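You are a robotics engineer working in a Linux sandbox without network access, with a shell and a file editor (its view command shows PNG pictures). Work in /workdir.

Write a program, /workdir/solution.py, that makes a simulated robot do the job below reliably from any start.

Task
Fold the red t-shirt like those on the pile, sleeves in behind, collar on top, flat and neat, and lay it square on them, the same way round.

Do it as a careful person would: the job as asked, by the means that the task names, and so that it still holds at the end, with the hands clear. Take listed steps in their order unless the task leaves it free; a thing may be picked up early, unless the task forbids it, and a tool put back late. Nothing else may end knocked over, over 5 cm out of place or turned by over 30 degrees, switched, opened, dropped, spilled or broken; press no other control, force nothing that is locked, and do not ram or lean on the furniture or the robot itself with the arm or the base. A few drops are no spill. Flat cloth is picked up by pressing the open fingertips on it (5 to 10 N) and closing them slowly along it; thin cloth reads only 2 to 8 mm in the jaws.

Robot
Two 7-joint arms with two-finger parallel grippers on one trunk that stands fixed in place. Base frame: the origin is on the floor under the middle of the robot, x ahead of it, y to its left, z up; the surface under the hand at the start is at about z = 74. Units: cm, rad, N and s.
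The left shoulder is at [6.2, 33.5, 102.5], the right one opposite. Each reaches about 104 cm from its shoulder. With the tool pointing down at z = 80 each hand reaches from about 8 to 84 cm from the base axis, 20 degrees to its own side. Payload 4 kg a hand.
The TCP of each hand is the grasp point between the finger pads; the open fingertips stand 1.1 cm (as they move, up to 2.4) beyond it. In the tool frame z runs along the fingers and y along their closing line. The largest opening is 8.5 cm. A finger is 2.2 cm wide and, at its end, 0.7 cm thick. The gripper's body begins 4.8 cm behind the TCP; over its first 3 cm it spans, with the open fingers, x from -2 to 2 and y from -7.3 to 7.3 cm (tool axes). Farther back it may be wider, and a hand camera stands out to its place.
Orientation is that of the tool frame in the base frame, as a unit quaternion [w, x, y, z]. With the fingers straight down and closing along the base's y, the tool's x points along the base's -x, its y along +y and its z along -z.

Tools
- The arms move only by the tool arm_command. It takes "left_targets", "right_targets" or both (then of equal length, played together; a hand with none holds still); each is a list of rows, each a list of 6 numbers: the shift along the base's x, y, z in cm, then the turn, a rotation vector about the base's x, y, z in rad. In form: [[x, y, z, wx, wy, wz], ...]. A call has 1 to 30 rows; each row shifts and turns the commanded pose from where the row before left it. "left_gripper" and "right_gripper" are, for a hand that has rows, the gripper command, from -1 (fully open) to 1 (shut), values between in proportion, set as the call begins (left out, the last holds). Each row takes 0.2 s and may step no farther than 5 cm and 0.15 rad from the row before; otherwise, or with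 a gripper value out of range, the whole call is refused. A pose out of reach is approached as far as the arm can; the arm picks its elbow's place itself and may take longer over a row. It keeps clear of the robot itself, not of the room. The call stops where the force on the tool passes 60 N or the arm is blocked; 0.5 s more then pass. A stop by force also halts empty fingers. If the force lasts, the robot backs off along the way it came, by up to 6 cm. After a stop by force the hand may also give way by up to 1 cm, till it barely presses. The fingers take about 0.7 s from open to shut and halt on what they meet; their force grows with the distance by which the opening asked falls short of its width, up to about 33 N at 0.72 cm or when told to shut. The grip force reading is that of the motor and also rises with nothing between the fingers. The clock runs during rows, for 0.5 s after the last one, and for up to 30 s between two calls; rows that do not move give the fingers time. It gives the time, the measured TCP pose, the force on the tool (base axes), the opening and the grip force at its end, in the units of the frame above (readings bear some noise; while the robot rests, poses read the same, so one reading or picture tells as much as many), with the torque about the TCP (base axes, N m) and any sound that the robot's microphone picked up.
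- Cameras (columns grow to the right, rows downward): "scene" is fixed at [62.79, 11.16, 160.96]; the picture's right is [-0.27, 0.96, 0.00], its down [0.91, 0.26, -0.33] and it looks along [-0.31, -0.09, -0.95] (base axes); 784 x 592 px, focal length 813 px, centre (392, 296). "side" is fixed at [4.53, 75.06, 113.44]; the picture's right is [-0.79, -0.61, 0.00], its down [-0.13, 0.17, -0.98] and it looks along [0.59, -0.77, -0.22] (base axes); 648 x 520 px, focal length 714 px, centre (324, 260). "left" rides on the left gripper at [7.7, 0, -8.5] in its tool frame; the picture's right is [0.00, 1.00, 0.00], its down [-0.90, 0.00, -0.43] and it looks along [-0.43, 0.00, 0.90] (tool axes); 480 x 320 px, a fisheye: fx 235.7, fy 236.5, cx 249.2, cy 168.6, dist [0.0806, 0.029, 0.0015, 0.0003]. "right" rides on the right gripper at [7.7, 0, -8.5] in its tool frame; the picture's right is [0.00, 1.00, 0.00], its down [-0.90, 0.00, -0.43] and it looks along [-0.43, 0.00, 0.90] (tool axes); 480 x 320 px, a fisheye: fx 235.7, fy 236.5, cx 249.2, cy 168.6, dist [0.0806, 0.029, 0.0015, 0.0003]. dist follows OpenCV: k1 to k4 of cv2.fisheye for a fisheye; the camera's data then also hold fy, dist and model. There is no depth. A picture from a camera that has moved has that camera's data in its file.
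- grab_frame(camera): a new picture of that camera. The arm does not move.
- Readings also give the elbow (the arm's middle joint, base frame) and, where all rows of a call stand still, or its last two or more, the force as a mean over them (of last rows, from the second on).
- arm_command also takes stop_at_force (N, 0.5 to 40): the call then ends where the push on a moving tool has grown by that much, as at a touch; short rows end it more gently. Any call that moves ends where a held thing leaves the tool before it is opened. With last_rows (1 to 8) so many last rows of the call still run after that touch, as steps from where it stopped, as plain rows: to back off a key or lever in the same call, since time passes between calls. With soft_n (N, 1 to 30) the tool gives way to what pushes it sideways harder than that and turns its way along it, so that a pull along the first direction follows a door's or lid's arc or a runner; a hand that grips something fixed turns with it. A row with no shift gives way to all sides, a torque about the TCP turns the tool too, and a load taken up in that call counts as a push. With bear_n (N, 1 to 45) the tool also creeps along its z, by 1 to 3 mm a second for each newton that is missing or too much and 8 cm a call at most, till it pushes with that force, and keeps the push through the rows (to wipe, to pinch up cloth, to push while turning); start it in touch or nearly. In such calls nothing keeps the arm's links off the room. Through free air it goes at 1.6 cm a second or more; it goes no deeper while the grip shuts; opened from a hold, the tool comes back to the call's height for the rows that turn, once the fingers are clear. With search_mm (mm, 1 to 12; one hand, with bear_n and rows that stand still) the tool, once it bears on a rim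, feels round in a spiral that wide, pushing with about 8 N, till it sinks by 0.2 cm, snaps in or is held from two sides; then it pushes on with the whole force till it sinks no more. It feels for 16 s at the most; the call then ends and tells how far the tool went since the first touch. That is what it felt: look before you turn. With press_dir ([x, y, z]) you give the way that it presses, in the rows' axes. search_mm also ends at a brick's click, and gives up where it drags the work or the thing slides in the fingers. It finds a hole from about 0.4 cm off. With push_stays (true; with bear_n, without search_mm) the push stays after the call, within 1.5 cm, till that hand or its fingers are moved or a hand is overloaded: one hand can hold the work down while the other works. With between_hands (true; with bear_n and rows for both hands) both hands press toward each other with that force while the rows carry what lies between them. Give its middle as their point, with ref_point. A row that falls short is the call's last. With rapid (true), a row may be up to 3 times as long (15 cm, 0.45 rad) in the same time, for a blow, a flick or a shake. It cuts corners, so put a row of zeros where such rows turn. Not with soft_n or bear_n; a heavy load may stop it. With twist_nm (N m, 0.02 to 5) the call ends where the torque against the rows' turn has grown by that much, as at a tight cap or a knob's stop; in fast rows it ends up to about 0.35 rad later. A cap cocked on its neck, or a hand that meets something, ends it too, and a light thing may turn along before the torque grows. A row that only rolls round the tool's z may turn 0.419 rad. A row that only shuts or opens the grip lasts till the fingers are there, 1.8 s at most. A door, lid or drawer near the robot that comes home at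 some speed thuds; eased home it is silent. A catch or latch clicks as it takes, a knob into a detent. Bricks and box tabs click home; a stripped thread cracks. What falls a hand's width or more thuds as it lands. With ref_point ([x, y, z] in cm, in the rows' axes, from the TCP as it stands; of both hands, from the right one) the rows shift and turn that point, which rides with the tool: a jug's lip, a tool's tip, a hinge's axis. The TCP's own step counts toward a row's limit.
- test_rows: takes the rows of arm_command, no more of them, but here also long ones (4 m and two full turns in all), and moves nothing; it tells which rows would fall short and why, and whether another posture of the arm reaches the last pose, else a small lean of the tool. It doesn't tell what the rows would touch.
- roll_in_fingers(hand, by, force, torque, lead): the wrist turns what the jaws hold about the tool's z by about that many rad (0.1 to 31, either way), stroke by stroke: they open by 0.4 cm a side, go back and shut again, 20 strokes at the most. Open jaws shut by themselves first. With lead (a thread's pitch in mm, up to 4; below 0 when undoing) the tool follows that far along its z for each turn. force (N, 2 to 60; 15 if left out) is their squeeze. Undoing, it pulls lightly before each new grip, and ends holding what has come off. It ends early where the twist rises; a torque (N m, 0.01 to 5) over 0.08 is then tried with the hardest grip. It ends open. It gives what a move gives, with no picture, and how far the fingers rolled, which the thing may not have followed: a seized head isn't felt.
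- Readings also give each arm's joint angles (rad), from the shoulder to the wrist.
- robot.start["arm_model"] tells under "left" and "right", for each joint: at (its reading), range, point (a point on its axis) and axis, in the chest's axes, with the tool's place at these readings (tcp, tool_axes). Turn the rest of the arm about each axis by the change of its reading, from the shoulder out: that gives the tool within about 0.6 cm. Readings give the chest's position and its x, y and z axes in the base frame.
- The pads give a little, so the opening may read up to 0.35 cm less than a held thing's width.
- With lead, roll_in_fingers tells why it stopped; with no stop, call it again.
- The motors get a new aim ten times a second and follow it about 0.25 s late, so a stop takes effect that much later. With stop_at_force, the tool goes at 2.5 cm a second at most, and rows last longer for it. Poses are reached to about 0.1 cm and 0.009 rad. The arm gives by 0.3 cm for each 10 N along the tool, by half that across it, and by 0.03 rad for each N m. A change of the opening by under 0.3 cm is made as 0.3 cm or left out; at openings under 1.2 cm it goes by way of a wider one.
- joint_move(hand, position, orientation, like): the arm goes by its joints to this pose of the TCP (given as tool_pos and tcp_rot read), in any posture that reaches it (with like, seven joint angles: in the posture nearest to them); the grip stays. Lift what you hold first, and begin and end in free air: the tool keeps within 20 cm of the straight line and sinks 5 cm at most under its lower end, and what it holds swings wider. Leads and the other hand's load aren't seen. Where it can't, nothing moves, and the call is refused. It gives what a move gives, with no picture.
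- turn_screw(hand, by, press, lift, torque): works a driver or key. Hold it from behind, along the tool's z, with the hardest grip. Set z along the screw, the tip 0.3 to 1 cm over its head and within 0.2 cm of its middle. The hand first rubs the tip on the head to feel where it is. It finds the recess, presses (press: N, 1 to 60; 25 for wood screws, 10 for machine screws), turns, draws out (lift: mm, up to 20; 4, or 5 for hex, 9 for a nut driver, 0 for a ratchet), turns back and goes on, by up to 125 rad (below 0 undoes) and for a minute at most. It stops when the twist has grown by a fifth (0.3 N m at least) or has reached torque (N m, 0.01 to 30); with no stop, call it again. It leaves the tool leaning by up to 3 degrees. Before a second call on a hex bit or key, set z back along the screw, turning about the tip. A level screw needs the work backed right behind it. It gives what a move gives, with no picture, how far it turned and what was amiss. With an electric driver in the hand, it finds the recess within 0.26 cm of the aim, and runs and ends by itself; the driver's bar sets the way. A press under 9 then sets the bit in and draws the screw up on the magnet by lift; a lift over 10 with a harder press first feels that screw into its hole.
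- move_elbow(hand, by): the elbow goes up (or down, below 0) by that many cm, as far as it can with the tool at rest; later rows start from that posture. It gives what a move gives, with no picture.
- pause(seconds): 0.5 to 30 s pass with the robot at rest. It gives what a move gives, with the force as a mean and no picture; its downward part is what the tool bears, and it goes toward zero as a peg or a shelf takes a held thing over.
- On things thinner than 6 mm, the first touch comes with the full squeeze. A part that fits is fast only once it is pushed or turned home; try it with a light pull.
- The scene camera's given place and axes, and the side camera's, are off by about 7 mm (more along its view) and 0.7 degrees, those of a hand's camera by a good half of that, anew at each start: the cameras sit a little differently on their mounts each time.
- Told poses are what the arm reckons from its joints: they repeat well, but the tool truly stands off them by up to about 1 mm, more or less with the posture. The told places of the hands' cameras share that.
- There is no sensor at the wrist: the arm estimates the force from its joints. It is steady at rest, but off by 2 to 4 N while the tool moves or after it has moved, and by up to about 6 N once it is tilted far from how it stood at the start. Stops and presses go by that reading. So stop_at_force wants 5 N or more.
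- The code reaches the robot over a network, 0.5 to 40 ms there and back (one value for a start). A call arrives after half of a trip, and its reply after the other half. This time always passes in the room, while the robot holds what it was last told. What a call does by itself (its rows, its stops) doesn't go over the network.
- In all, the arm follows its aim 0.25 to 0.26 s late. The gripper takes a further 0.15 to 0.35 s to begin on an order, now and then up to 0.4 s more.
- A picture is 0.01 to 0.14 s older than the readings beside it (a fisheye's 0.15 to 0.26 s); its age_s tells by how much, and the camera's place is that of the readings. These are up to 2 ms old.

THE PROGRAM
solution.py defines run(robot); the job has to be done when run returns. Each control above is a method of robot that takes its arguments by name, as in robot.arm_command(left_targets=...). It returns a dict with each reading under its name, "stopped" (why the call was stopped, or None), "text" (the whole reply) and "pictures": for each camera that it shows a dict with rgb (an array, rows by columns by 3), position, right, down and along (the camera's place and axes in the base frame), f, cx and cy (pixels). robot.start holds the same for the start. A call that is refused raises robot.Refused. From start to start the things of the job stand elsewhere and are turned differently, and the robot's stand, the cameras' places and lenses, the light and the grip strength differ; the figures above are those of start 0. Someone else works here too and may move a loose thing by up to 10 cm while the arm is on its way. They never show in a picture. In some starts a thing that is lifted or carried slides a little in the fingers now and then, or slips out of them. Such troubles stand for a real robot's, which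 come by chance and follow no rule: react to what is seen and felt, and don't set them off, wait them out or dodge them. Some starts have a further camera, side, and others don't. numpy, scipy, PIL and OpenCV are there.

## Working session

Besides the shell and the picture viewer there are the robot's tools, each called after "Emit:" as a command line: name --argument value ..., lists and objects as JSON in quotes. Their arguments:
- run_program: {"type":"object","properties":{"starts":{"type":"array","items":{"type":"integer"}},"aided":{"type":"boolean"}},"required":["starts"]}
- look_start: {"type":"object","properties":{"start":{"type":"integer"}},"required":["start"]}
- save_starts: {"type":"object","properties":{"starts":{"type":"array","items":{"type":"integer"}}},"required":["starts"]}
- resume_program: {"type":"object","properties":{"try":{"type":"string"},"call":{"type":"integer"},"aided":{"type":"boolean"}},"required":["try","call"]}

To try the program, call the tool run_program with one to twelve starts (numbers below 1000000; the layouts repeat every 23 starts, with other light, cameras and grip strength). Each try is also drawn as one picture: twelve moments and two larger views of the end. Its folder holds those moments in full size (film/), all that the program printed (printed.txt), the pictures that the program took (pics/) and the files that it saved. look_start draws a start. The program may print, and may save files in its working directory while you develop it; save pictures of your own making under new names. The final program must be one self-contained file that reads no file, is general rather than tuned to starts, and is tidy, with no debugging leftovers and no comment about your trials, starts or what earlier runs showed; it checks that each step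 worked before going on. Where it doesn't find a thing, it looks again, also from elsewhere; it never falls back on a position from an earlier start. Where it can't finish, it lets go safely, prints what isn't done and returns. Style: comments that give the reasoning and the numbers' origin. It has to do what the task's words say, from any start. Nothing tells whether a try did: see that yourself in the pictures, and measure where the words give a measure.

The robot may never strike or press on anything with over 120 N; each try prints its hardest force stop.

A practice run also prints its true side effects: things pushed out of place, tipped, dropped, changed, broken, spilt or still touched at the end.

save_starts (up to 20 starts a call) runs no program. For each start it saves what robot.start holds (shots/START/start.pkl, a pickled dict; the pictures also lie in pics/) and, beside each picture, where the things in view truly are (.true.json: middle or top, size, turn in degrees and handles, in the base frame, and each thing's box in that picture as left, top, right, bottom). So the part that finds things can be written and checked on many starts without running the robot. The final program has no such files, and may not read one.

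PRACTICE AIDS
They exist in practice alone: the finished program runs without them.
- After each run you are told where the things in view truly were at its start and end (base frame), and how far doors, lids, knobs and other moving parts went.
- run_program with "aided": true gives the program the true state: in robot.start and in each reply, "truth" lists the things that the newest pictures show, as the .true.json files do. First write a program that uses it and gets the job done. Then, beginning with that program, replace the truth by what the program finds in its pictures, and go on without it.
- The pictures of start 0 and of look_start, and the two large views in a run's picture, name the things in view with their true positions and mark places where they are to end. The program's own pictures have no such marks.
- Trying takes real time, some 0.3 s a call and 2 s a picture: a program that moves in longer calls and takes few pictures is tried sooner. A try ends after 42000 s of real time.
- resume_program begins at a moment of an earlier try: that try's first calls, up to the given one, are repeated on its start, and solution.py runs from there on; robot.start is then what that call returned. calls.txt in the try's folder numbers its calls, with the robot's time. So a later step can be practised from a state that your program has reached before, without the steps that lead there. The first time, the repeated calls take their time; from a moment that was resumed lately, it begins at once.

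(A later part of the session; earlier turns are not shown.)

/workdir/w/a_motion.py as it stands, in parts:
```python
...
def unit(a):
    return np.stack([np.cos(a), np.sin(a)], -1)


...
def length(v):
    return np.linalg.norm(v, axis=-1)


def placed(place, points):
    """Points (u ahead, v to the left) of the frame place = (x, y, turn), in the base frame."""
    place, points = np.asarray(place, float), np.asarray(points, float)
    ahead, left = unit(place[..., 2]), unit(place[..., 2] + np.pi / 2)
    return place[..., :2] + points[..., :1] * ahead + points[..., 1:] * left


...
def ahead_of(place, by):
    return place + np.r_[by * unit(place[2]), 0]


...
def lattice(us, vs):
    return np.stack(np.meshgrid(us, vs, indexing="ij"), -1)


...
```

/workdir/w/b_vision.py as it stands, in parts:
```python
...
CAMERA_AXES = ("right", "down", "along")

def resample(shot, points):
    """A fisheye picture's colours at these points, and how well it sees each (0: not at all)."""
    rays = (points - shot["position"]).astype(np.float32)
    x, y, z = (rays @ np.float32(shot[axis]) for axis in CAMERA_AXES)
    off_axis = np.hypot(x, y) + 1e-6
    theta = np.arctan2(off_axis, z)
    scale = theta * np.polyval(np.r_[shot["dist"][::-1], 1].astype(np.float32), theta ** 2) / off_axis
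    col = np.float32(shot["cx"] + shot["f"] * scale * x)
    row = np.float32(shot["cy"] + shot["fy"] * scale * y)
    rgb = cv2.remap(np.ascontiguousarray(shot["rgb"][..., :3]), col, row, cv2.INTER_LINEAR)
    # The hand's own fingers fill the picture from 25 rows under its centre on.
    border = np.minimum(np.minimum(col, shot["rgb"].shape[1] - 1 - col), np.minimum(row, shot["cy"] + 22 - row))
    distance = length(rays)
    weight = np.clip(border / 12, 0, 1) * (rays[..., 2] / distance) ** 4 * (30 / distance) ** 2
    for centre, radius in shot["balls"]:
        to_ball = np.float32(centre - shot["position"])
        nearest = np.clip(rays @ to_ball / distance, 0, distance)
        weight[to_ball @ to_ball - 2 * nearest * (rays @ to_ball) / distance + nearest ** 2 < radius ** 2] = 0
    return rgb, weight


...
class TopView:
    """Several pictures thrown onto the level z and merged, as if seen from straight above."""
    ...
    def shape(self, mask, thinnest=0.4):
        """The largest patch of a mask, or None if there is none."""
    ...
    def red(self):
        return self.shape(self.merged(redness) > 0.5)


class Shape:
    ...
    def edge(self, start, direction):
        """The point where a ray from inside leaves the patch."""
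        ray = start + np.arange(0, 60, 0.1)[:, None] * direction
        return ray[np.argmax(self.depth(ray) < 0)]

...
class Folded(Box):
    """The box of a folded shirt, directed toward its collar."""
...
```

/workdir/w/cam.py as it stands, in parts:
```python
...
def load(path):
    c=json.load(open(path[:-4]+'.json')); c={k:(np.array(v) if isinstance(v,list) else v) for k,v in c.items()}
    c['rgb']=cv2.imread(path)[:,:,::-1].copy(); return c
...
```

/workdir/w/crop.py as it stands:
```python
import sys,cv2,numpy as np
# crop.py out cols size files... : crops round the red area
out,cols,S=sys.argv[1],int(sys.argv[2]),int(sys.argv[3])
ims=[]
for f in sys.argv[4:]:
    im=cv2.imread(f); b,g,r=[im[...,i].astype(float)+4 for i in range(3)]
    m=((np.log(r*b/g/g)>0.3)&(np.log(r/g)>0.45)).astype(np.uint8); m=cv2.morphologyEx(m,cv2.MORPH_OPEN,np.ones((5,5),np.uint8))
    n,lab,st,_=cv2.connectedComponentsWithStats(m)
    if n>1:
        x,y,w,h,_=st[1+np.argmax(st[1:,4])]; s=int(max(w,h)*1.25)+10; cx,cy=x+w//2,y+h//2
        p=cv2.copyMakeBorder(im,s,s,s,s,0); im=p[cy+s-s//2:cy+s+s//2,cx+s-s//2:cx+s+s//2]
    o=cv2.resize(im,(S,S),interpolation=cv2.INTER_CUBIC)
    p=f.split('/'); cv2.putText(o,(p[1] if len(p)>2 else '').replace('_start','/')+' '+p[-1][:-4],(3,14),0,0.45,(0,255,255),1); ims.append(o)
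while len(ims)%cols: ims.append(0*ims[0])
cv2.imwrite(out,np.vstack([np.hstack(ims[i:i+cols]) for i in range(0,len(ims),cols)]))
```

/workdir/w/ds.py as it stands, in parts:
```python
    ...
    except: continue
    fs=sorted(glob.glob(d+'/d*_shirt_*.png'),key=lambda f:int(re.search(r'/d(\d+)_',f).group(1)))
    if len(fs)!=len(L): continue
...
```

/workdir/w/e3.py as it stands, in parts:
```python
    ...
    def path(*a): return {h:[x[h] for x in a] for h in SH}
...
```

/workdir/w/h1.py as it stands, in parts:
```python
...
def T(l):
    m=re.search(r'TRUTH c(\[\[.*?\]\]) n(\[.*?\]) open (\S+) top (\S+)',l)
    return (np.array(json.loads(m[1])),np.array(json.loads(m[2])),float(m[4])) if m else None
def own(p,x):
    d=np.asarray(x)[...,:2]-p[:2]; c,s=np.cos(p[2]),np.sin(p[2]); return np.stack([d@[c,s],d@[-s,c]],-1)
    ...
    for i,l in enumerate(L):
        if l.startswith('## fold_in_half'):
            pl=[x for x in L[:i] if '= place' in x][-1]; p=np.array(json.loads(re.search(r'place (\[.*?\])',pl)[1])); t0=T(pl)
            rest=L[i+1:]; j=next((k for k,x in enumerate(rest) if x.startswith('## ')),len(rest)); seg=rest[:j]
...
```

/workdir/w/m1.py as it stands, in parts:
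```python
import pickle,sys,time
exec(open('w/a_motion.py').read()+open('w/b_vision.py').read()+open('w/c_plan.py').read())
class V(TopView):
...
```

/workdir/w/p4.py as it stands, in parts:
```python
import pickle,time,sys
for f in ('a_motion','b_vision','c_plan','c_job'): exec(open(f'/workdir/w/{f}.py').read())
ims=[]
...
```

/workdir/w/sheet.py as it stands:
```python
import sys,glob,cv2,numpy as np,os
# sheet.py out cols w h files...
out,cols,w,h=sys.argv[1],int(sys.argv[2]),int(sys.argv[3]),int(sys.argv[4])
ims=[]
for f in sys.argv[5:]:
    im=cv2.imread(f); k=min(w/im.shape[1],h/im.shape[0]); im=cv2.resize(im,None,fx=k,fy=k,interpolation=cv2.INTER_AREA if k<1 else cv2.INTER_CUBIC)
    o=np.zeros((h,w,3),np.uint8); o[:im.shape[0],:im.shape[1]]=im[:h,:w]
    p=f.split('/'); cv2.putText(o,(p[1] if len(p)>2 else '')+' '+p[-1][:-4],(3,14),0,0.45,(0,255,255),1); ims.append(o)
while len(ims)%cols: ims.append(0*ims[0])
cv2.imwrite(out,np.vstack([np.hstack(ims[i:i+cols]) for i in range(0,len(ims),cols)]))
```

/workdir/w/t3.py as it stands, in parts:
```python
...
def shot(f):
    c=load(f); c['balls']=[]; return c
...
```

```bash
cd /workdir; grep -n -m12 -B3 -A3 '!!' runs/021_start111/log.txt | cut -c1-700 | head -40; tail -12 runs/021_start111/log.txt | cut -c1-200
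```

```text
103-   got (0.28, 41.3, 0.55) (0.28, 41.8, 0.08)
104-  t=176.2 dt=1.7 rows=5 real=86  L [58.45,59.03,78.04] F[-0.5,0.0,0.4] w=0.28 g=41.9 J[-0.6,0.9,-0.1,1.3,-0.0,0.9,-0.2] E[34,51,128] R [34.56,46.05,78.37] F[1.2,-0.3,0.4] w=0.25 g=42.2 J[1.4,1.3,0.1,0.7,0.7,0.7,-1.5] E[12,7,115]
105-      ! right hand out of reach, approached as far as the arm can: row 5 (row 5: the arm would meet the other arm; short by 0.7 cm and 0.017 rad)
106:      !! time: 176.2 | left_tool_pos: [58.45, 59.03, 78.04] | left_tcp_rot: [0.04, 0.939, 0.342, 0.012] | left_force: [-0.5, 0.0, 0.4] | left_moment: [0.09, -0.29, -0.16] | left_gripper_width: 0.28 | left_gripper_force: 41.9 | left_joint angles: [-0.553, 0.918, -0.089, 1.314, -0.017, 0.899, -0.188] | left_elbow: [34.09, 50.99, 128.11] | right_tool_pos: [34.56, 46.05, 78.37] | right_tcp_rot: [-0.131, 0.912, 0.182, 0.343] | right_force: [1.2, -0.3, 0.4] | right_moment: [-0.03, 0.21, -0.27] | right_gripper_width: 0.25 | right_gripper_force: 42.2 | right_joint angles: [1.447, 1.278, 0.112, 0.742, 0.703, 0.735, -1.491] | right_elbow: [11.5, 6.91, 114.6] | right hand out of reach, approached a
107-   led TRUTH c[[66.5, 52.9, 74.2], [86.5, 29.1, 74.2], [60.5, 5.7, 75.2], [37.9, 34.3, 75.5]] n[44.6, 14.9, 74.2] open 0.92 top 78.8
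108-  t=177.4 dt=1.2 rows=1 real=41  L [58.53,58.99,78.05] F[-1.9,-0.3,0.1] w=3.0 g=0.0 J[-0.6,0.9,-0.1,1.3,-0.0,0.9,-0.2] E[34,51,128] R [34.56,46.03,78.36] F[1.1,-0.4,0.6] w=3.05 g=0.2 J[1.4,1.3,0.1,0.7,0.7,0.7,-1.5] E[12,7,115]
109-  t=179.6 dt=2.2 rows=5 real=61  L [57.87,59.82,78.14] F[-0.8,1.5,1.0] w=3.0 g=0.0 J[-0.3,0.9,0.4,1.3,-0.5,1.0,0.2] E[38,43,127] R [34.55,46.03,78.36] F[1.1,-0.6,0.3] w=3.05 g=0.1 J[1.4,1.3,0.1,0.7,0.7,0.7,-1.5] E[12,7,115]
110-      ! right hand out of reach, approached as far as the arm can: row 1 (row 1: the arm would meet the other arm; short by 1.1 cm and 0.035 rad)
111:      !! time: 179.6 | left_tool_pos: [57.87, 59.82, 78.14] | left_tcp_rot: [0.041, 0.939, 0.342, 0.013] | left_force: [-0.8, 1.5, 1.0] | left_moment: [-0.16, -0.23, -0.02] | left_gripper_width: 3.0 | left_gripper_force: 0.0 | left_joint angles: [-0.291, 0.939, 0.45, 1.337, -0.543, 0.981, 0.192] | left_elbow: [38.5, 43.39, 127.09] | right_tool_pos: [34.55, 46.03, 78.36] | right_tcp_rot: [-0.131, 0.912, 0.182, 0.343] | right_force: [1.1, -0.6, 0.3] | right_moment: [0.07, 0.21, -0.25] | right_gripper_width: 3.05 | right_gripper_force: 0.1 | right_joint angles: [1.449, 1.278, 0.113, 0.744, 0.703, 0.735, -1.491] | right_elbow: [11.5, 6.91, 114.6] | right hand out of reach, approached as far 
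112-  t=181.0 dt=1.4 rows=4 real=21  L [56.85,61.0,78.4] F[-0.9,-0.6,-0.5] w=3.0 g=0.1 J[-0.3,0.9,0.4,1.3,-0.5,1.0,0.2] E[38,44,127] R [34.38,46.41,78.3] F[-0.1,-0.6,-0.5] w=3.05 g=0.1 J[1.5,1.3,0.1,0.8,0.7,0.7,-1.5] E[11,7,115]
113-      ! right hand out of reach, approached as far as the arm can: row 1 (row 1: the arm would meet the other arm; short by 1.9 cm and 0.07 rad)
114:      !! time: 181.0 | left_tool_pos: [56.85, 61.0, 78.4] | left_tcp_rot: [0.041, 0.939, 0.342, 0.012] | left_force: [-0.9, -0.6, -0.5] | left_moment: [0.21, -0.28, -0.02] | left_gripper_width: 3.0 | left_gripper_force: 0.1 | left_joint angles: [-0.316, 0.93, 0.45, 1.347, -0.538, 0.983, 0.216] | left_elbow: [38.01, 44.09, 127.4] | right_tool_pos: [34.38, 46.41, 78.3] | right_tcp_rot: [-0.141, 0.91, 0.182, 0.344] | right_force: [-0.1, -0.6, -0.5] | right_moment: [0.05, 0.09, -0.29] | right_gripper_width: 3.05 | right_gripper_force: 0.1 | right_joint angles: [1.452, 1.276, 0.122, 0.757, 0.709, 0.703, -1.511] | right_elbow: [11.29, 6.88, 114.7] | right hand out of reach, approached as far a
115-  t=181.9 dt=0.9 rows=3 real=8  L [56.63,61.13,82.0] F[-0.7,0.2,0.6] w=3.0 g=0.0 J[-0.3,0.9,0.5,1.3,-0.5,1.0,0.2] E[37,43,129] R [34.35,46.41,78.43] F[-0.3,-0.7,0.6] w=3.05 g=0.1 J[1.5,1.3,0.1,0.8,0.7,0.7,-1.5] E[11,7,115]
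116-      ! right hand out of reach, approached as far as the arm can: row 1 (row 1: the arm would meet the other arm; short by 4.4 cm and 0.07 rad)
117:      !! time: 181.9 | left_tool_pos: [56.63, 61.13, 82.0] | left_tcp_rot: [0.037, 0.939, 0.342, 0.015] | left_force: [-0.7, 0.2, 0.6] | left_moment: [-0.02, -0.16, -0.07] | left_gripper_width: 3.0 | left_gripper_force: 0.0 | left_joint angles: [-0.307, 0.873, 0.468, 1.337, -0.508, 1.04, 0.194] | left_elbow: [36.72, 43.4, 129.32] | right_tool_pos: [34.35, 46.41, 78.43] | right_tcp_rot: [-0.141, 0.91, 0.182, 0.344] | right_force: [-0.3, -0.7, 0.6] | right_moment: [0.01, 0.16, -0.26] | right_gripper_width: 3.05 | right_gripper_force: 0.1 | right_joint angles: [1.452, 1.272, 0.12, 0.757, 0.709, 0.705, -1.51] | right_elbow: [11.29, 6.88, 114.7] | right hand out of reach, approached as far as
118-MISHAP the right hand fell short
119-  t=183.4 dt=1.5 rows=3 real=4  L [56.59,61.08,84.82] F[-0.6,0.2,-0.3] w=3.0 g=0.1 J[-0.3,0.8,0.5,1.3,-0.5,1.1,0.2] E[36,42,130] R [34.28,46.52,79.85] F[-0.6,0.0,0.1] w=3.05 g=0.0 J[1.4,1.3,0.1,0.8,0.7,0.7,-1.5] E[11,7,115]
120-      ! right hand out of reach, approached as far as the arm can: row 1 (row 1: the arm would meet the other arm; short by 2.5 cm and 0.0 rad)
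121:      !! time: 183.4 | left_tool_pos: [56.59, 61.08, 84.82] | left_tcp_rot: [0.037, 0.939, 0.342, 0.015] | left_force: [-0.6, 0.2, -0.3] | left_moment: [0.04, -0.23, -0.05] | left_gripper_width: 3.0 | left_gripper_force: 0.1 | left_joint angles: [-0.281, 0.843, 0.524, 1.312, -0.524, 1.112, 0.197] | left_elbow: [36.19, 42.4, 130.22] | right_tool_pos: [34.28, 46.52, 79.85] | right_tcp_rot: [-0.141, 0.91, 0.182, 0.344] | right_force: [-0.6, 0.0, 0.1] | right_moment: [-0.02, 0.19, -0.34] | right_gripper_width: 3.05 | right_gripper_force: 0.0 | right_joint angles: [1.45, 1.253, 0.112, 0.754, 0.703, 0.724, -1.489] | right_elbow: [11.4, 6.59, 115.49] | right hand out of reach, approached as far
122-  t=184.1 dt=0.7 rows=3 real=2  L [56.64,61.22,86.19] F[-0.8,0.6,-0.6] w=3.0 g=0.1 J[-0.3,0.8,0.5,1.3,-0.5,1.1,0.2] E[36,42,131] R [34.28,46.46,80.53] F[-0.5,-1.7,-0.4] w=3.05 g=0.1 J[1.4,1.2,0.1,0.8,0.7,0.7,-1.5] E[11,6,116]
123-      ! right hand out of reach, approached as far as the arm can: row 1 (row 1: the arm would meet the other arm; short by 2.3 cm and 0.0 rad)
124:      !! time: 184.1 | left_tool_pos: [56.64, 61.22, 86.19] | left_tcp_rot: [0.037, 0.939, 0.343, 0.015] | left_force: [-0.8, 0.6, -0.6] | left_moment: [-0.01, -0.26, -0.12] | left_gripper_width: 3.0 | left_gripper_force: 0.1 | left_joint angles: [-0.281, 0.829, 0.529, 1.293, -0.511, 1.141, 0.187] | left_elbow: [35.81, 42.29, 130.69] | right_tool_pos: [34.28, 46.46, 80.53] | right_tcp_rot: [-0.14, 0.911, 0.182, 0.344] | right_force: [-0.5, -1.7, -0.4] | right_moment: [0.22, 0.11, -0.26] | right_gripper_width: 3.05 | right_gripper_force: 0.1 | right_joint angles: [1.449, 1.243, 0.108, 0.756, 0.7, 0.731, -1.48] | right_elbow: [11.39, 6.49, 115.98] | right hand out of reach, approached as f
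125-  t=184.8 dt=0.7 rows=3 real=2  L [56.67,61.1,86.87] F[-1.3,1.7,-0.4] w=3.0 g=0.1 J[-0.3,0.8,0.5,1.3,-0.5,1.2,0.2] E[36,42,131] R [34.29,46.46,80.79] F[0.3,-0.4,-0.2] w=3.05 g=0.1 J[1.4,1.2,0.1,0.8,0.7,0.7,-1.5] E[11,6,116]
126-      ! right hand out of reach, approached as far as the arm can: row 1 (row 1: the arm would meet the other arm; short by 2.5 cm and 0.0 rad)
127:      !! time: 184.8 | left_tool_pos: [56.67, 61.1, 86.87] | left_tcp_rot: [0.038, 0.939, 0.342, 0.014] | left_force: [-1.3, 1.7, -0.4] | left_moment: [-0.11, -0.27, -0.09] | left_gripper_width: 3.0 | left_gripper_force: 0.1 | left_joint angles: [-0.279, 0.819, 0.532, 1.288, -0.506, 1.157, 0.18] | left_elbow: [35.6, 42.12, 131.0] | right_tool_pos: [34.29, 46.46, 80.79] | right_tcp_rot: [-0.141, 0.91, 0.182, 0.344] | right_force: [0.3, -0.4, -0.2] | right_moment: [0.08, 0.16, -0.32] | right_gripper_width: 3.05 | right_gripper_force: 0.1 | right_joint angles: [1.449, 1.239, 0.108, 0.756, 0.7, 0.733, -1.478] | right_elbow: [11.41, 6.39, 116.13] | right hand out of reach, approached as far a
128-  t=185.6 dt=0.8 rows=3 real=2  L [56.59,61.16,87.28] F[-2.8,2.3,0.1] w=3.0 g=0.0 J[-0.3,0.8,0.5,1.3,-0.5,1.2,0.2] E[35,42,131] R [34.28,46.48,80.83] F[0.4,-0.4,-0.1] w=3.05 g=0.0 J[1.4,1.2,0.1,0.8,0.7,0.7,-1.5] E[11,6,116]
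129-      ! right hand out of reach, approached as far as the arm can: row 1 (row 1: the arm would meet the other arm; short by 2.6 cm and 0.0 rad)
130:      !! time: 185.6 | left_tool_pos: [56.59, 61.16, 87.28] | left_tcp_rot: [0.038, 0.939, 0.343, 0.014] | left_force: [-2.8, 2.3, 0.1] | left_moment: [-0.22, -0.53, 0.04] | left_gripper_width: 3.0 | left_gripper_force: 0.0 | left_joint angles: [-0.279, 0.813, 0.532, 1.283, -0.503, 1.164, 0.178] | left_elbow: [35.41, 42.1, 131.1] | right_tool_pos: [34.28, 46.48, 80.83] | right_tcp_rot: [-0.141, 0.91, 0.182, 0.344] | right_force: [0.4, -0.4, -0.1] | right_moment: [0.08, 0.19, -0.32] | right_gripper_width: 3.05 | right_gripper_force: 0.0 | right_joint angles: [1.449, 1.239, 0.108, 0.756, 0.7, 0.735, -1.478] | right_elbow: [11.41, 6.39, 116.13] | right hand out of reach, approached as far a
131-  t=186.3 dt=0.7 rows=3 real=3  L [56.69,61.09,87.41] F[-2.4,2.2,0.2] w=3.0 g=0.1 J[-0.3,0.8,0.5,1.3,-0.5,1.2,0.2] E[35,42,131] R [34.31,46.42,80.91] F[-0.3,-0.1,1.3] w=3.05 g=0.2 J[1.5,1.2,0.1,0.8,0.7,0.7,-1.5] E[11,6,116]
132-      ! right hand out of reach, approached as far as the arm can: row 1 (row 1: the arm would meet the other arm; short by 2.5 cm and 0.0 rad)
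133:      !! time: 186.3 | left_tool_pos: [56.69, 61.09, 87.41] | left_tcp_rot: [0.038, 0.939, 0.342, 0.014] | left_force: [-2.4, 2.2, 0.2] | left_moment: [-0.2, -0.52, -0.02] | left_gripper_width: 3.0 | left_gripper_force: 0.1 | left_joint angles: [-0.279, 0.813, 0.532, 1.279, -0.503, 1.169, 0.175] | left_elbow: [35.41, 42.1, 131.1] | right_tool_pos: [34.31, 46.42, 80.91] | right_tcp_rot: [-0.143, 0.909, 0.181, 0.346] | right_force: [-0.3, -0.1, 1.3] | right_moment: [-0.04, 0.25, -0.31] | right_gripper_width: 3.05 | right_gripper_force: 0.2 | right_joint angles: [1.452, 1.234, 0.117, 0.771, 0.705, 0.719, -1.492] | right_elbow: [11.2, 6.4, 116.3] | right hand out of reach, approached as far 
134-  t=187.0 dt=0.7 rows=3 real=4  L [56.59,61.16,87.54] F[-1.2,1.4,0.2] w=3.0 g=0.1 J[-0.3,0.8,0.5,1.3,-0.5,1.2,0.2] E[35,42,131] R [34.29,46.45,80.98] F[-0.5,-0.2,1.4] w=3.05 g=0.0 J[1.5,1.2,0.1,0.8,0.7,0.7,-1.5] E[11,6,116]
135-      ! right hand out of reach, approached as far as the arm can: row 1 (row 1: the arm would meet the other arm; short by 2.5 cm and 0.0 rad)
136:      !! time: 187.0 | left_tool_pos: [56.59, 61.16, 87.54] | left_tcp_rot: [0.038, 0.939, 0.342, 0.015] | left_force: [-1.2, 1.4, 0.2] | left_moment: [-0.17, -0.37, 0.05] | left_gripper_width: 3.0 | left_gripper_force: 0.1 | left_joint angles: [-0.279, 0.81, 0.534, 1.281, -0.501, 1.169, 0.176] | left_elbow: [35.28, 42.09, 131.2] | right_tool_pos: [34.29, 46.45, 80.98] | right_tcp_rot: [-0.144, 0.909, 0.181, 0.346] | right_force: [-0.5, -0.2, 1.4] | right_moment: [-0.03, 0.22, -0.31] | right_gripper_width: 3.05 | right_gripper_force: 0.0 | right_joint angles: [1.452, 1.232, 0.117, 0.771, 0.705, 0.721, -1.492] | right_elbow: [11.2, 6.41, 116.41] | right hand out of reach, approached as fa
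137-  t=187.7 dt=0.7 rows=3 real=4  L [56.6,61.14,87.5] F[-1.1,1.5,0.2] w=3.0 g=0.0 J[-0.3,0.8,0.5,1.3,-0.5,1.2,0.2] E[35,42,131] R [34.29,46.45,80.95] F[-0.3,-0.2,1.0] w=3.05 g=0.0 J[1.5,1.2,0.1,0.8,0.7,0.7,-1.5] E[11,6,116]
138-      ! right hand out of reach, approached as far as the arm can: row 1 (row 1: the arm would meet the other arm; short by 2.5 cm and 0.0 rad)
139:      !! time: 187.7 | left_tool_pos: [56.6, 61.14, 87.5] | left_tcp_rot: [0.038, 0.939, 0.342, 0.014] | left_force: [-1.1, 1.5, 0.2] | left_moment: [-0.2, -0.35, 0.05] | left_gripper_width: 3.0 | left_gripper_force: 0.0 | left_joint angles: [-0.279, 0.812, 0.534, 1.281, -0.501, 1.169, 0.176] | left_elbow: [35.4, 42.08, 131.2] | right_tool_pos: [34.29, 46.45, 80.95] | right_tcp_rot: [-0.144, 0.909, 0.181, 0.346] | right_force: [-0.3, -0.2, 1.0] | right_moment: [-0.01, 0.22, -0.29] | right_gripper_width: 3.05 | right_gripper_force: 0.0 | right_joint angles: [1.452, 1.232, 0.117, 0.771, 0.705, 0.721, -1.492] | right_elbow: [11.2, 6.41, 116.41] | right hand out of reach, approached as far a
140-  t=188.4 dt=0.7 rows=3 real=4  L [56.7,61.11,87.63] F[-2.4,0.7,0.3] w=3.0 g=0.1 J[-0.3,0.8,0.5,1.3,-0.5,1.2,0.2] E[35,42,131] R [34.3,46.44,80.95] F[-0.5,-0.3,1.2] w=3.05 g=0.0 J[1.5,1.2,0.1,0.8,0.7,0.7,-1.5] E[11,6,116]
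141-      ! right hand out of reach, approached as far as the arm can: row 1 (row 1: the arm would meet the other arm; short by 2.5 cm and 0.0 rad)
142:      !! time: 188.4 | left_tool_pos: [56.7, 61.11, 87.63] | left_tcp_rot: [0.037, 0.939, 0.342, 0.014] | left_force: [-2.4, 0.7, 0.3] | left_moment: [-0.08, -0.52, -0.03] | left_gripper_width: 3.0 | left_gripper_force: 0.1 | left_joint angles: [-0.279, 0.812, 0.534, 1.278, -0.501, 1.173, 0.175] | left_elbow: [35.42, 41.99, 131.2] | right_tool_pos: [34.3, 46.44, 80.95] | right_tcp_rot: [-0.144, 0.909, 0.181, 0.346] | right_force: [-0.5, -0.3, 1.2] | right_moment: [-0.02, 0.23, -0.3] | right_gripper_width: 3.05 | right_gripper_force: 0.0 | right_joint angles: [1.452, 1.234, 0.117, 0.771, 0.705, 0.721, -1.492] | right_elbow: [11.2, 6.41, 116.41] | right hand out of reach, approached as far
    yield from chunks
    yield from chunks
    yield from chunks
    yield buf + _floatstr(value)
                ~~~~~~~~~^^^^^^^
RecursionError: maximum recursion depth exceeded

END real 6044
```

```bash
cd /workdir; fs=""; for d in runs/021_start{92,97,98,99,100,104,105,107,128,134} runs/020_start{70,71,78,83,91}; do fs="$fs $(ls $d/*led_fold_in_half_scene* | sort -V | head -1)"; done; python3 w/sheet.py w/s.png 4 392 296 $fs $(ls runs/021_start97/pics/*left*.png | tail -1); ls runs/021_start97/pics | tail -12
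```

```text
219_right.json
219_right.png
221_right.json
221_right.png
223_right.json
223_right.png
226_right.json
226_right.png
227_scene.json
227_scene.png
228_side.json
228_side.png
```

View /workdir/w/s.png

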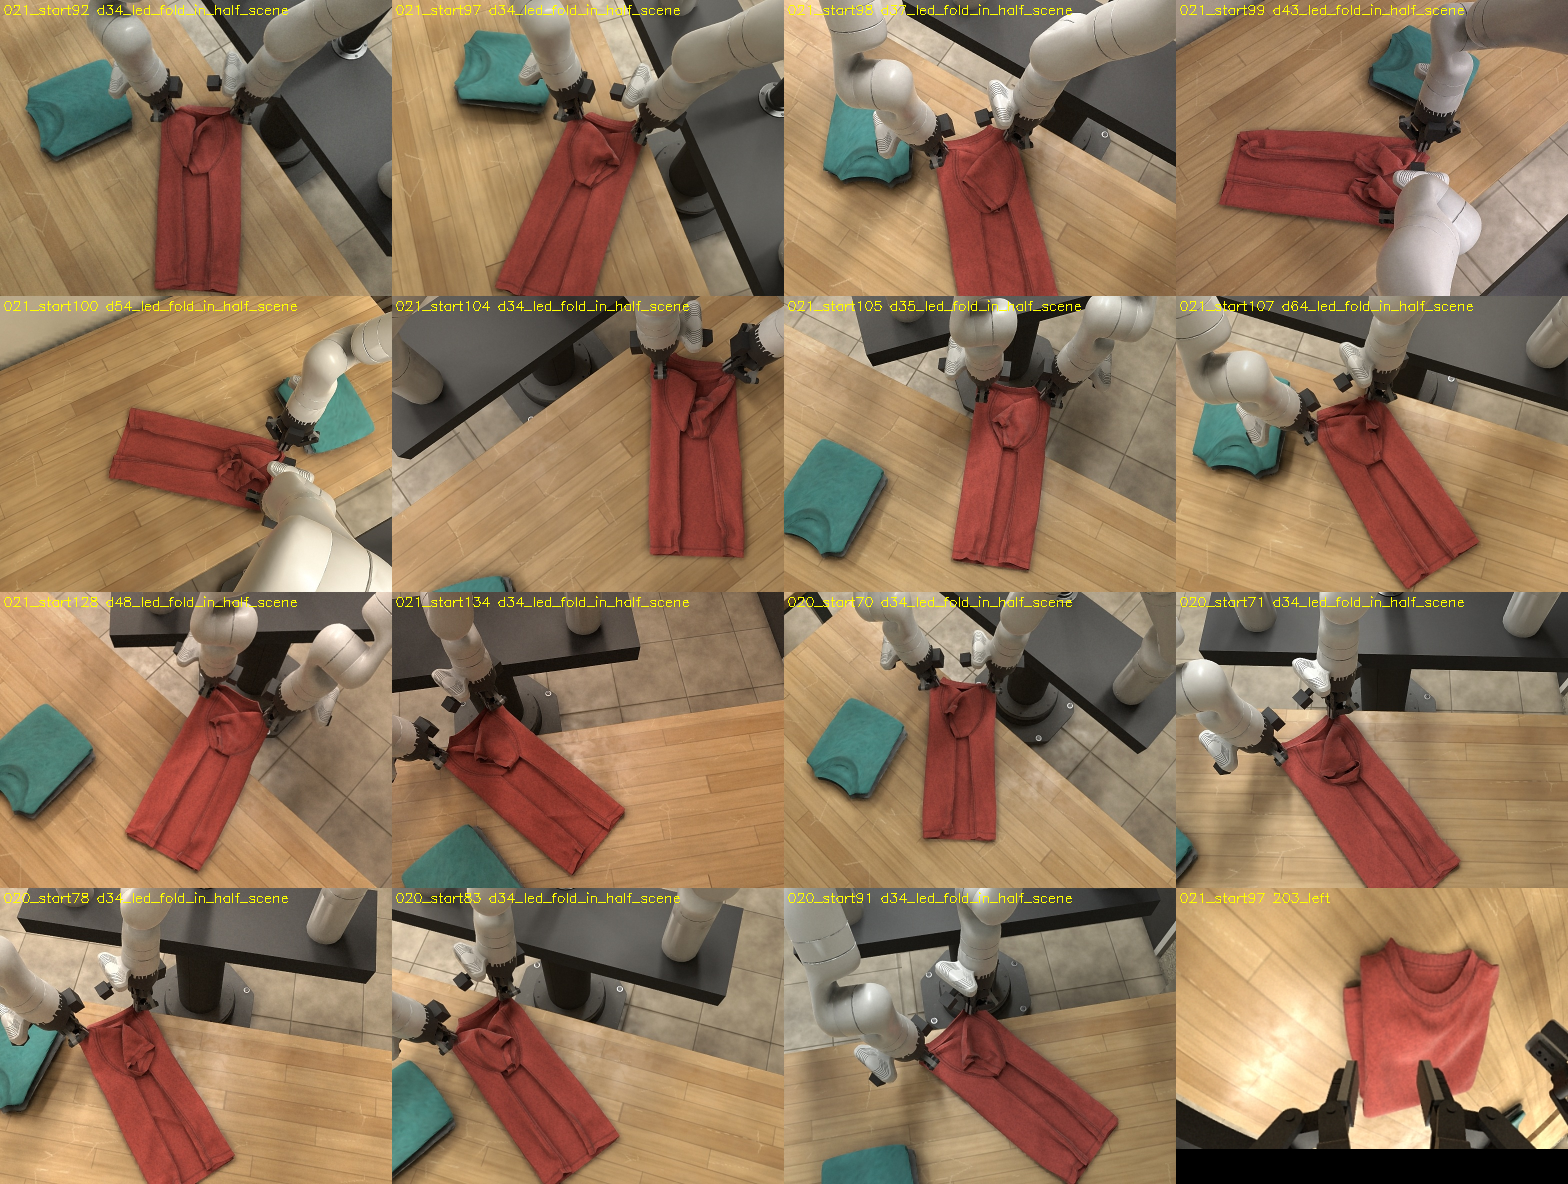

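```bash
cd /workdir; cat runs/021_start97/pics/227_scene.json; echo; tail -5 runs/021_start97/calls.txt | cut -c1-200; ls runs/021_start97/pics | grep scene.png | tr '\n' ' '; ls runs/021_start97 | grep scene | tr '\n' ' '; python3 - <<'E'
import pickle
s=pickle.load(open('/workdir/shots/72/start.pkl','rb')); print({k:(v if k!='rgb' else v.shape) for k,v in s['pictures']['scene'].items()})
import glob
for f in sorted(glob.glob('/workdir/shots/*/start.pkl')):
    p=pickle.load(open(f,'rb'))['pictures']['scene']
    if set(p)!=set(s['pictures']['scene']): print(f,set(p))
E
```

```text
{"position": [49.08, 23.72, 160.65], "right": [-0.9453, 0.3262, 0.0], "down": [0.3099, 0.898, -0.3124], "along": [-0.1019, -0.2953, -0.95], "f": 813.3, "cx": 392.0, "cy": 296.0, "age_s": 0.113}
202 291.6 s arm_command
203 292.7 s arm_command
204 295.8 s arm_command
205 296.5 s arm_command
206 298.0 s arm_command
000_scene.png 131_scene.png 139_scene.png 147_scene.png 150_scene.png 158_scene.png 166_scene.png 174_scene.png 182_scene.png 185_scene.png 200_scene.png 208_scene.png 211_scene.png 214_scene.png 227_scene.png d14_led_take_side_scene.jpg d17_take_side_scene.jpg d20_led_take_side_scene.jpg d22_led_take_side_scene.jpg d25_take_side_scene.jpg d28_led_take_side_scene.jpg d31_take_side_scene.jpg d34_led_fold_in_half_scene.jpg d36_led_fold_in_half_scene.jpg d40_packet_scene.jpg d43_led_lay_on_pile_scene.jpg d45_led_lay_on_pile_scene.jpg d47_led_lay_on_pile_scene.jpg d50_result_scene.jpg {'position': array([ 17.15,  11.11, 163.64]), 'right': array([-0.1844, -0.9829,  0.    ]), 'down': array([-0.9036,  0.1695, -0.3933]), 'along': array([ 0.3866, -0.0725, -0.9194]), 'f': 813.3, 'cx': 392.0, 'cy': 296.0, 'age_s': 0.073, 'rgb': (592, 784, 3)}
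```

```bash
cd /workdir; R=runs/021_start; f(){ ls $R$1/*pinch_take_side* $R$1/*pinch_fold_in_half* | sort -V | sed -n "$2"; }; python3 w/crop.py w/s.png 4 380 $(f 92 1,4p) $(f 99 1,4p) $(f 100 7,10p) $(f 95 1,4p)
```

```text
(no output)
```

View /workdir/w/s.png

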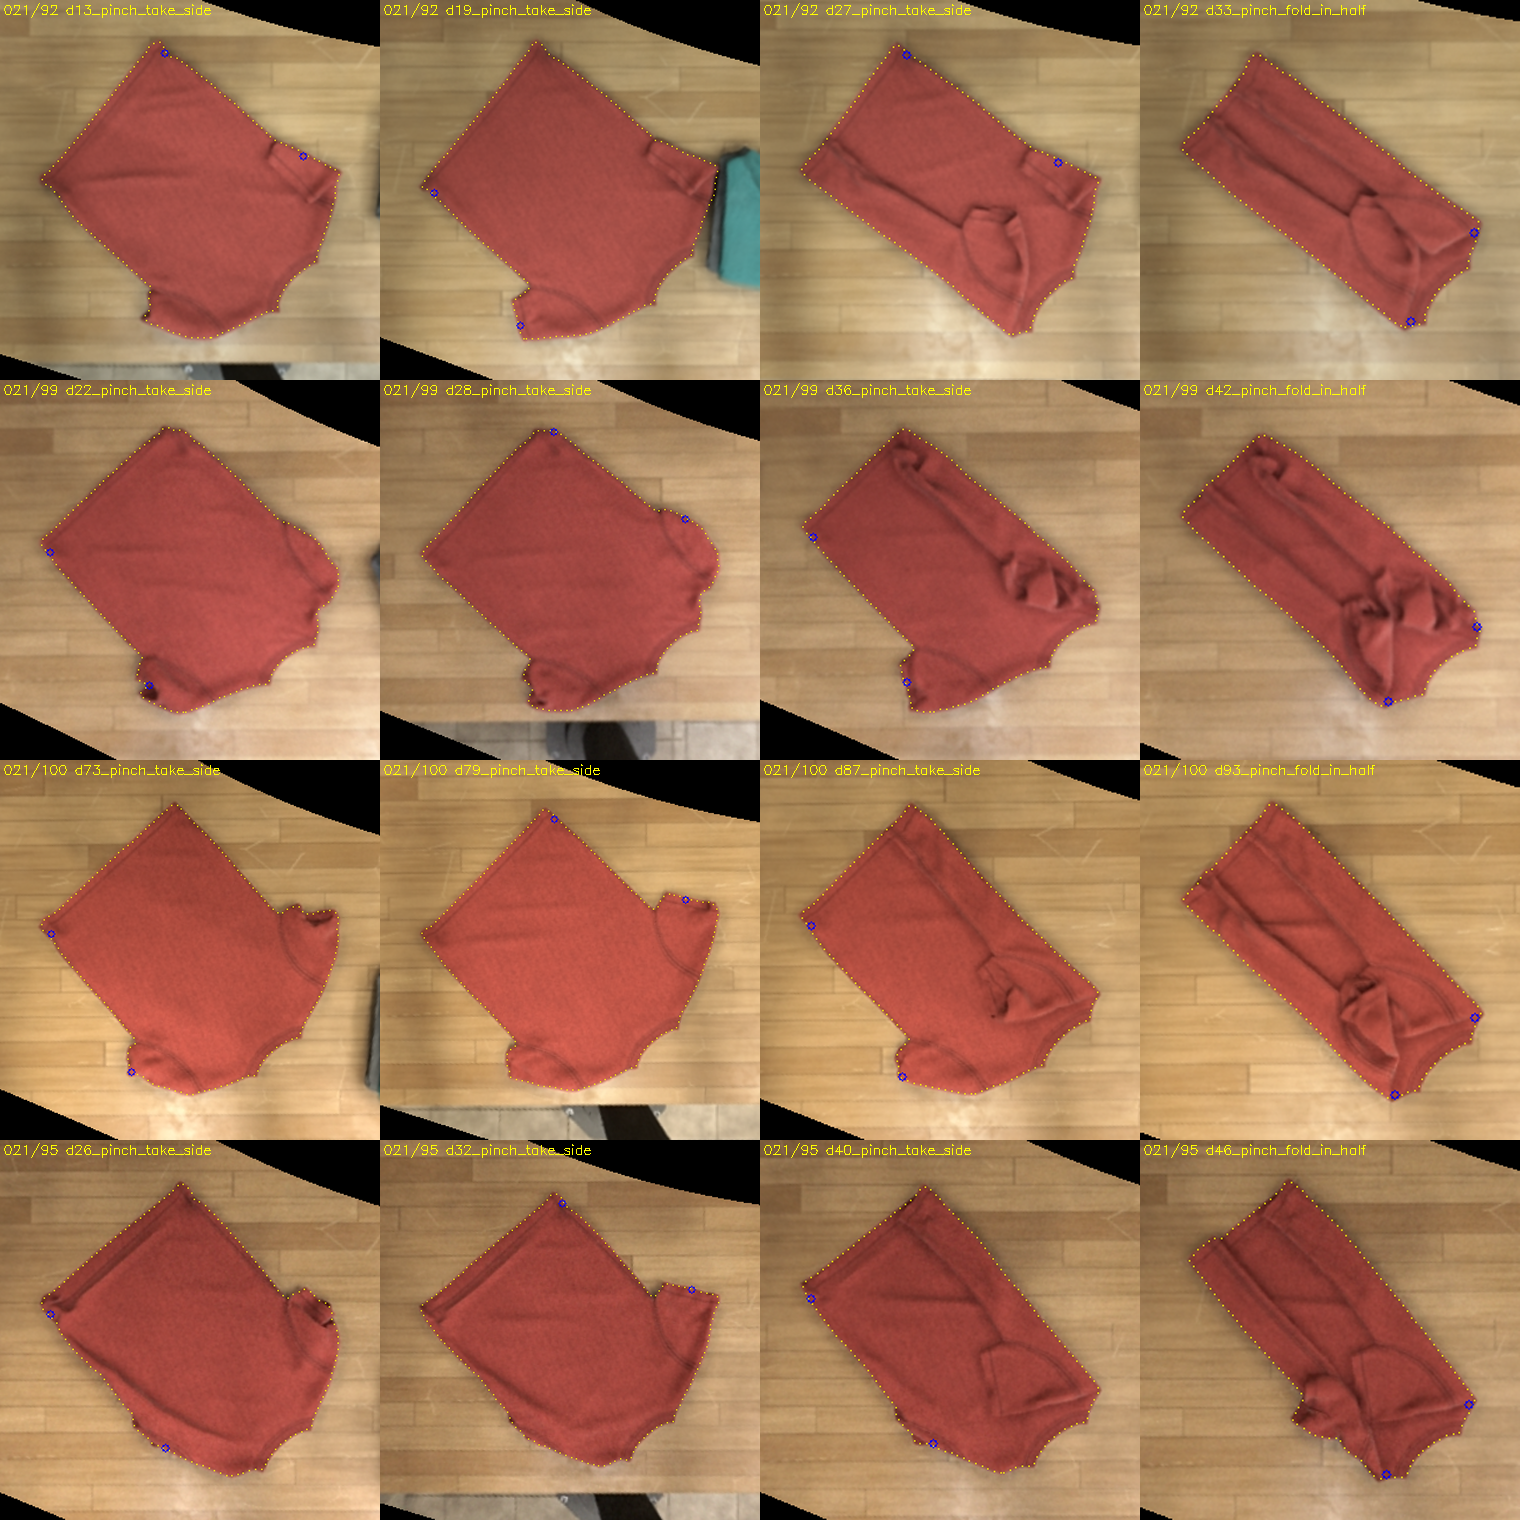

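```bash
cd /workdir/w; for f in a_motion b_vision c_plan c_job; do cp $f.py old9_$f.py; done
python3 - <<'E'
import re
s=open('b_vision.py').read()
old=s[s.index('def resample'):s.index('    distance = length(rays)')]
new='''def resample(shot, points):
    """A picture's colours at these points, and how well it sees each (0: not at all)."""
    rays = (points - shot["position"]).astype(np.float32)
    x, y, z = (rays @ np.float32(shot[axis]) for axis in CAMERA_AXES)
    scale, last_row = 1 / z, shot["rgb"].shape[0] - 1
    if "dist" in shot:
        # A hand's camera is a fisheye, and the fingers fill its picture from 25 rows under the centre on.
        off_axis = np.hypot(x, y) + 1e-6
        theta = np.arctan2(off_axis, z)
        scale = theta * np.polyval(np.r_[shot["dist"][::-1], 1].astype(np.float32), theta ** 2) / off_axis
        last_row = shot["cy"] + 22
    col = np.float32(shot["cx"] + shot["f"] * scale * x)
    row = np.float32(shot["cy"] + shot.get("fy", shot["f"]) * scale * y)
    rgb = cv2.remap(np.ascontiguousarray(shot["rgb"][..., :3]), col, row, cv2.INTER_LINEAR)
    border = np.minimum(np.minimum(col, shot["rgb"].shape[1] - 1 - col), np.minimum(row, last_row - row))
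'''
s=s.replace(old,new).replace('in shot["balls"]:','in shot.get("balls", []):')
open('b_vision.py','w').write(s)
E
cat > h3.py <<'E'
import json,os
exec(open('h1.py').read().split('for f in sorted')[0])
for f in ('a_motion','b_vision'): exec(open(f+'.py').read())
np.set_printoptions(precision=1,suppress=True,linewidth=220)
us=np.arange(-2,20,2.)
def middles(shot,place,wide):
    sh=TopView([shot],place[:2],32,74.7,0.1).red()
    if sh is None: return us*np.nan
    e=np.array([[length(sh.edge(p,unit(place[2]+k*np.pi/2))-p) for k in (1,-1)] for p in placed(place,np.c_[us,0*us])])
    return np.where(np.abs(e.sum(1)-wide)<0.6,(e[:,0]-e[:,1])/2,np.nan) if wide is not None else e.sum(1),e.sum(1)
for f in sorted(sum([glob.glob('../runs/%s_start*/log.txt'%b) for b in sys.argv[1:]],[])):
    L=open(f).read().split('\n'); d=os.path.dirname(f); cam=json.load(open(d+'/pics/000_scene.json')); cam={k:np.array(v) for k,v in cam.items()}
    js=sorted(glob.glob(d+'/d*_scene.jpg'),key=lambda x:int(re.search(r'/d(\d+)_',x)[1])); idx=[k for k,x in enumerate(js) if 'led_fold' in x and 'led_fold' not in js[k-1]]; n=0
    for i,l in enumerate(L):
        if l.startswith('## fold_in_half'):
            pl=[x for x in L[:i] if '= place' in x][-1]; p=np.array(json.loads(re.search(r'place (\[.*?\])',pl)[1])); t0=T(pl)
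            rest=L[i+1:]; j=next((k for k,x in enumerate(rest) if x.startswith('## ')),len(rest)); seg=rest[:j]
            led=[T(x) for x in seg if x.startswith('   led')]
            if not led: continue
            k=idx[n]; n+=1
            pull=float([x for x in seg if x.startswith('choice')][0].split()[1])
            if not pull or len(led)<2: continue
            H=lambda t:own(p,t[0][:2]).mean(0)
            S=lambda x:dict(cam,rgb=cv2.imread(x)[...,::-1])
            def E(shot,place):
                sh=TopView([shot],place[:2],32,74.7,0.1).red()
                if sh is None: return np.zeros((len(us),2))
                return np.array([[length(sh.edge(q,unit(place[2]+k*np.pi/2))-q) for k in (1,-1)] for q in placed(place,np.c_[us,0*us])])
            a,b=E(S(js[k-1]),p),E(S(js[k]),ahead_of(p,-pull-1))
            ok=(np.abs(a.sum(1)-18.7)<2.5)&(np.abs(a.sum(1)-b.sum(1))<1)
            dr=((b-a)@[.5,-.5]); dr[~ok]=np.nan
            print(d[8:11],d[17:].ljust(3),'true %5.1f'%(H(led[-1])-H(t0))[1],'est %5.1f'%(41*np.nanmedian(dr/(us+20)) if ok.any() else 9),dr,'cam',np.round(np.nanmedian(np.where(ok,a@[.5,-.5],np.nan)),1), (b.sum(1)-a.sum(1))[[1,6]])
E
python3 h3.py 020 021 2>&1 | grep -v -i warn | cut -c1-170
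```

```text
  print(d[8:11],d[17:].ljust(3),'true %5.1f'%(H(led[-1])-H(t0))[1],'est %5.1f'%(41*np.nanmedian(dr/(us+20)) if ok.any() else 9),dr,'cam',np.round(np.nanmedian(np.where(ok
020 70  true   0.1 est   0.2 [nan nan nan nan nan 0.1 0.3 nan nan nan nan] cam 0.1 [17.6  0.1]
020 71  true  -3.3 est  -2.8 [-1.3  nan  nan  nan  nan  nan  nan  nan  nan  nan  nan] cam -0.2 [ 4.  17.8]
020 73  true  -1.6 est   9.0 [nan nan nan nan nan nan nan nan nan nan nan] cam nan [18.4 18.5]
020 78  true  -1.2 est  -1.2 [ nan -0.6  nan  nan  nan  nan  nan  nan  nan  nan  nan] cam 0.0 [ 0.2 18.2]
020 79  true   0.4 est   0.5 [nan nan nan nan nan nan 0.4 0.4 0.5 0.4 0.4] cam -0.4 [-5.3 -0.1]
020 83  true  -0.4 est   9.0 [nan nan nan nan nan nan nan nan nan nan nan] cam nan [18.1 18.7]
020 91  true  -0.2 est  -0.0 [ 0.1 -0.1 -0.  -0.   nan  nan  nan  nan  nan  nan  nan] cam -0.4 [0.1 5.2]
021 100 true   2.7 est   3.3 [1.5 1.7 1.7 1.9 2.1 2.2 2.4 2.6 2.7 nan nan] cam -0.3 [0.1 0.1]
021 100 true  -0.8 est   0.1 [0.  0.  0.1 0.  0.4 nan nan nan nan nan nan] cam -0.2 [0.2 9.3]
021 104 true  -0.6 est  -0.6 [-0.2 -0.3 -0.3 -0.2 -0.5 -0.5 -0.6 -0.5 -0.5 -0.6 -0.6] cam 0.4 [ 0.1 -0.1]
021 104 true   0.6 est   0.6 [0.2 0.4 0.3 0.3 0.3 0.3 0.4 0.6 0.5 0.6 0.5] cam 0.4 [ 0.2 -0.1]
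021 105 true  -0.3 est   9.0 [nan nan nan nan nan nan nan nan nan nan nan] cam nan [17.8 17.4]
021 107 true   1.7 est   9.0 [nan nan nan nan nan nan nan nan nan nan nan] cam nan [ 2.6 13.3]
021 128 true  -0.1 est   9.0 [nan nan nan nan nan nan nan nan nan nan nan] cam nan [6.1 6.7]
021 134 true   0.0 est   9.0 [nan nan nan nan nan nan nan nan nan nan nan] cam nan [10.1  6.3]
021 92  true   2.2 est   9.0 [nan nan nan nan nan nan nan nan nan nan nan] cam nan [18.6 18.2]
021 95  true   1.6 est   1.6 [0.7 0.8 0.8 nan nan nan nan nan nan nan nan] cam 0.9 [ 0.6 20.4]
021 97  true   1.0 est   9.0 [nan nan nan nan nan nan nan nan nan nan nan] cam nan [18.4 18.5]
021 98  true  -0.5 est   9.0 [nan nan nan nan nan nan nan nan nan nan nan] cam nan [17.4 19.4]
021 99  true  -0.8 est   0.1 [ 0.3  0.1  0.2  0.   0.1 -0.1 -0.2 -0.3 -0.3  nan  nan] cam -0.8 [0.3 0.2]
021 99  true  -0.1 est   0.8 [0.7 0.5 0.6 0.6 0.6 0.5 0.3 0.4 0.4 0.2 nan] cam -0.3 [ 0.1 -0.1]
```

```bash
cd /workdir/w; cat > h4.py <<'E'
import glob,sys
for f in ('a_motion','b_vision'): exec(open(f+'.py').read())
class V(TopView):
    def __init__(s,f):
        im=cv2.imread(f)[::-1,::-1,::-1].copy(); dots=((im[...,0]>250)&(im[...,1]>250)).astype(np.uint8); im=cv2.inpaint(im,dots,1,cv2.INPAINT_TELEA)
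        s.cell,s.origin,s.z=0.2,np.zeros(2),0; st=np.arange(im.shape[0])*.2; s.xy=lattice(st,st); s.weight=np.ones(im.shape[:2]); s.layers=[(im,s.weight)]
for f in sys.argv[1:]:
    sh=V(f).red(); F=Folded(sh); print(f[8:],'misfit %.2f size %.1f %.1f area %.0f fill %.2f turn %.2f'%(F.misfit,F.long,F.wide,sh.area,sh.area/F.long/F.wide,F.place[2]))
E
python3 h4.py ../runs/021_start128/d53* ../runs/021_start100/d59* ../runs/021_start95/d52* ../runs/021_start92/d39* ../runs/021_start97/d*shirt_fold_in* ; grep -E '^pile|choice' ../runs/021_start128/log.txt | cut -c1-150 | tail -5;  grep -E '^pile' ../runs/021_start100/log.txt | cut -c1-150 | tail -2; cd ..; ls runs/021_start100/pics | tail -22 | grep png | tr '\n' ' '; R=runs/021_start100; python3 w/crop.py w/s.png 4 380 $R/d9[4-7]* $R/d100* $R/d102* $R/d103* $R/d105* $R/d107* $(ls $R/pics/*.png | tail -3)
```

```text
021_start128/d53_shirt_fold_in_half.png misfit 0.22 size 22.6 19.6 area 413 fill 0.93 turn -0.63
021_start100/d59_shirt_fold_in_half.png misfit 0.37 size 22.1 22.2 area 429 fill 0.87 turn 2.42
021_start95/d52_shirt_fold_in_half.png misfit 0.65 size 23.3 24.4 area 467 fill 0.82 turn -2.42
021_start92/d39_shirt_fold_in_half.png misfit 0.26 size 22.1 20.2 area 399 fill 0.89 turn 0.94
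021_start97/d39_shirt_fold_in_half.png misfit 0.19 size 22.7 19.4 area 408 fill 0.93 turn 0.85
choice (1, 11, 'left') 25.86
choice (-1, 15, 'left') 17.43
choice (1, 0, 'left') 14.39
choice 16 11.78
pile [49.2, -61.03, -0.75] 21.94 18.17 misfit 0.15 sure 2.06 err [0.1, 0.33] 0.8
pile [47.24, -29.45, -0.09] 21.66 18.03 misfit 0.15 sure 1.92 err [0.01, 0.25] 0.92
pile [47.23, -29.44, -0.09] 21.79 17.9 misfit 0.15 sure 2.0 err [-0.0, 0.26] 0.81
470_right.png 474_scene.png 475_side.png 477_scene.png 478_side.png 480_scene.png 481_side.png 486_right.png 488_right.png 490_right.png 492_right.png 
```

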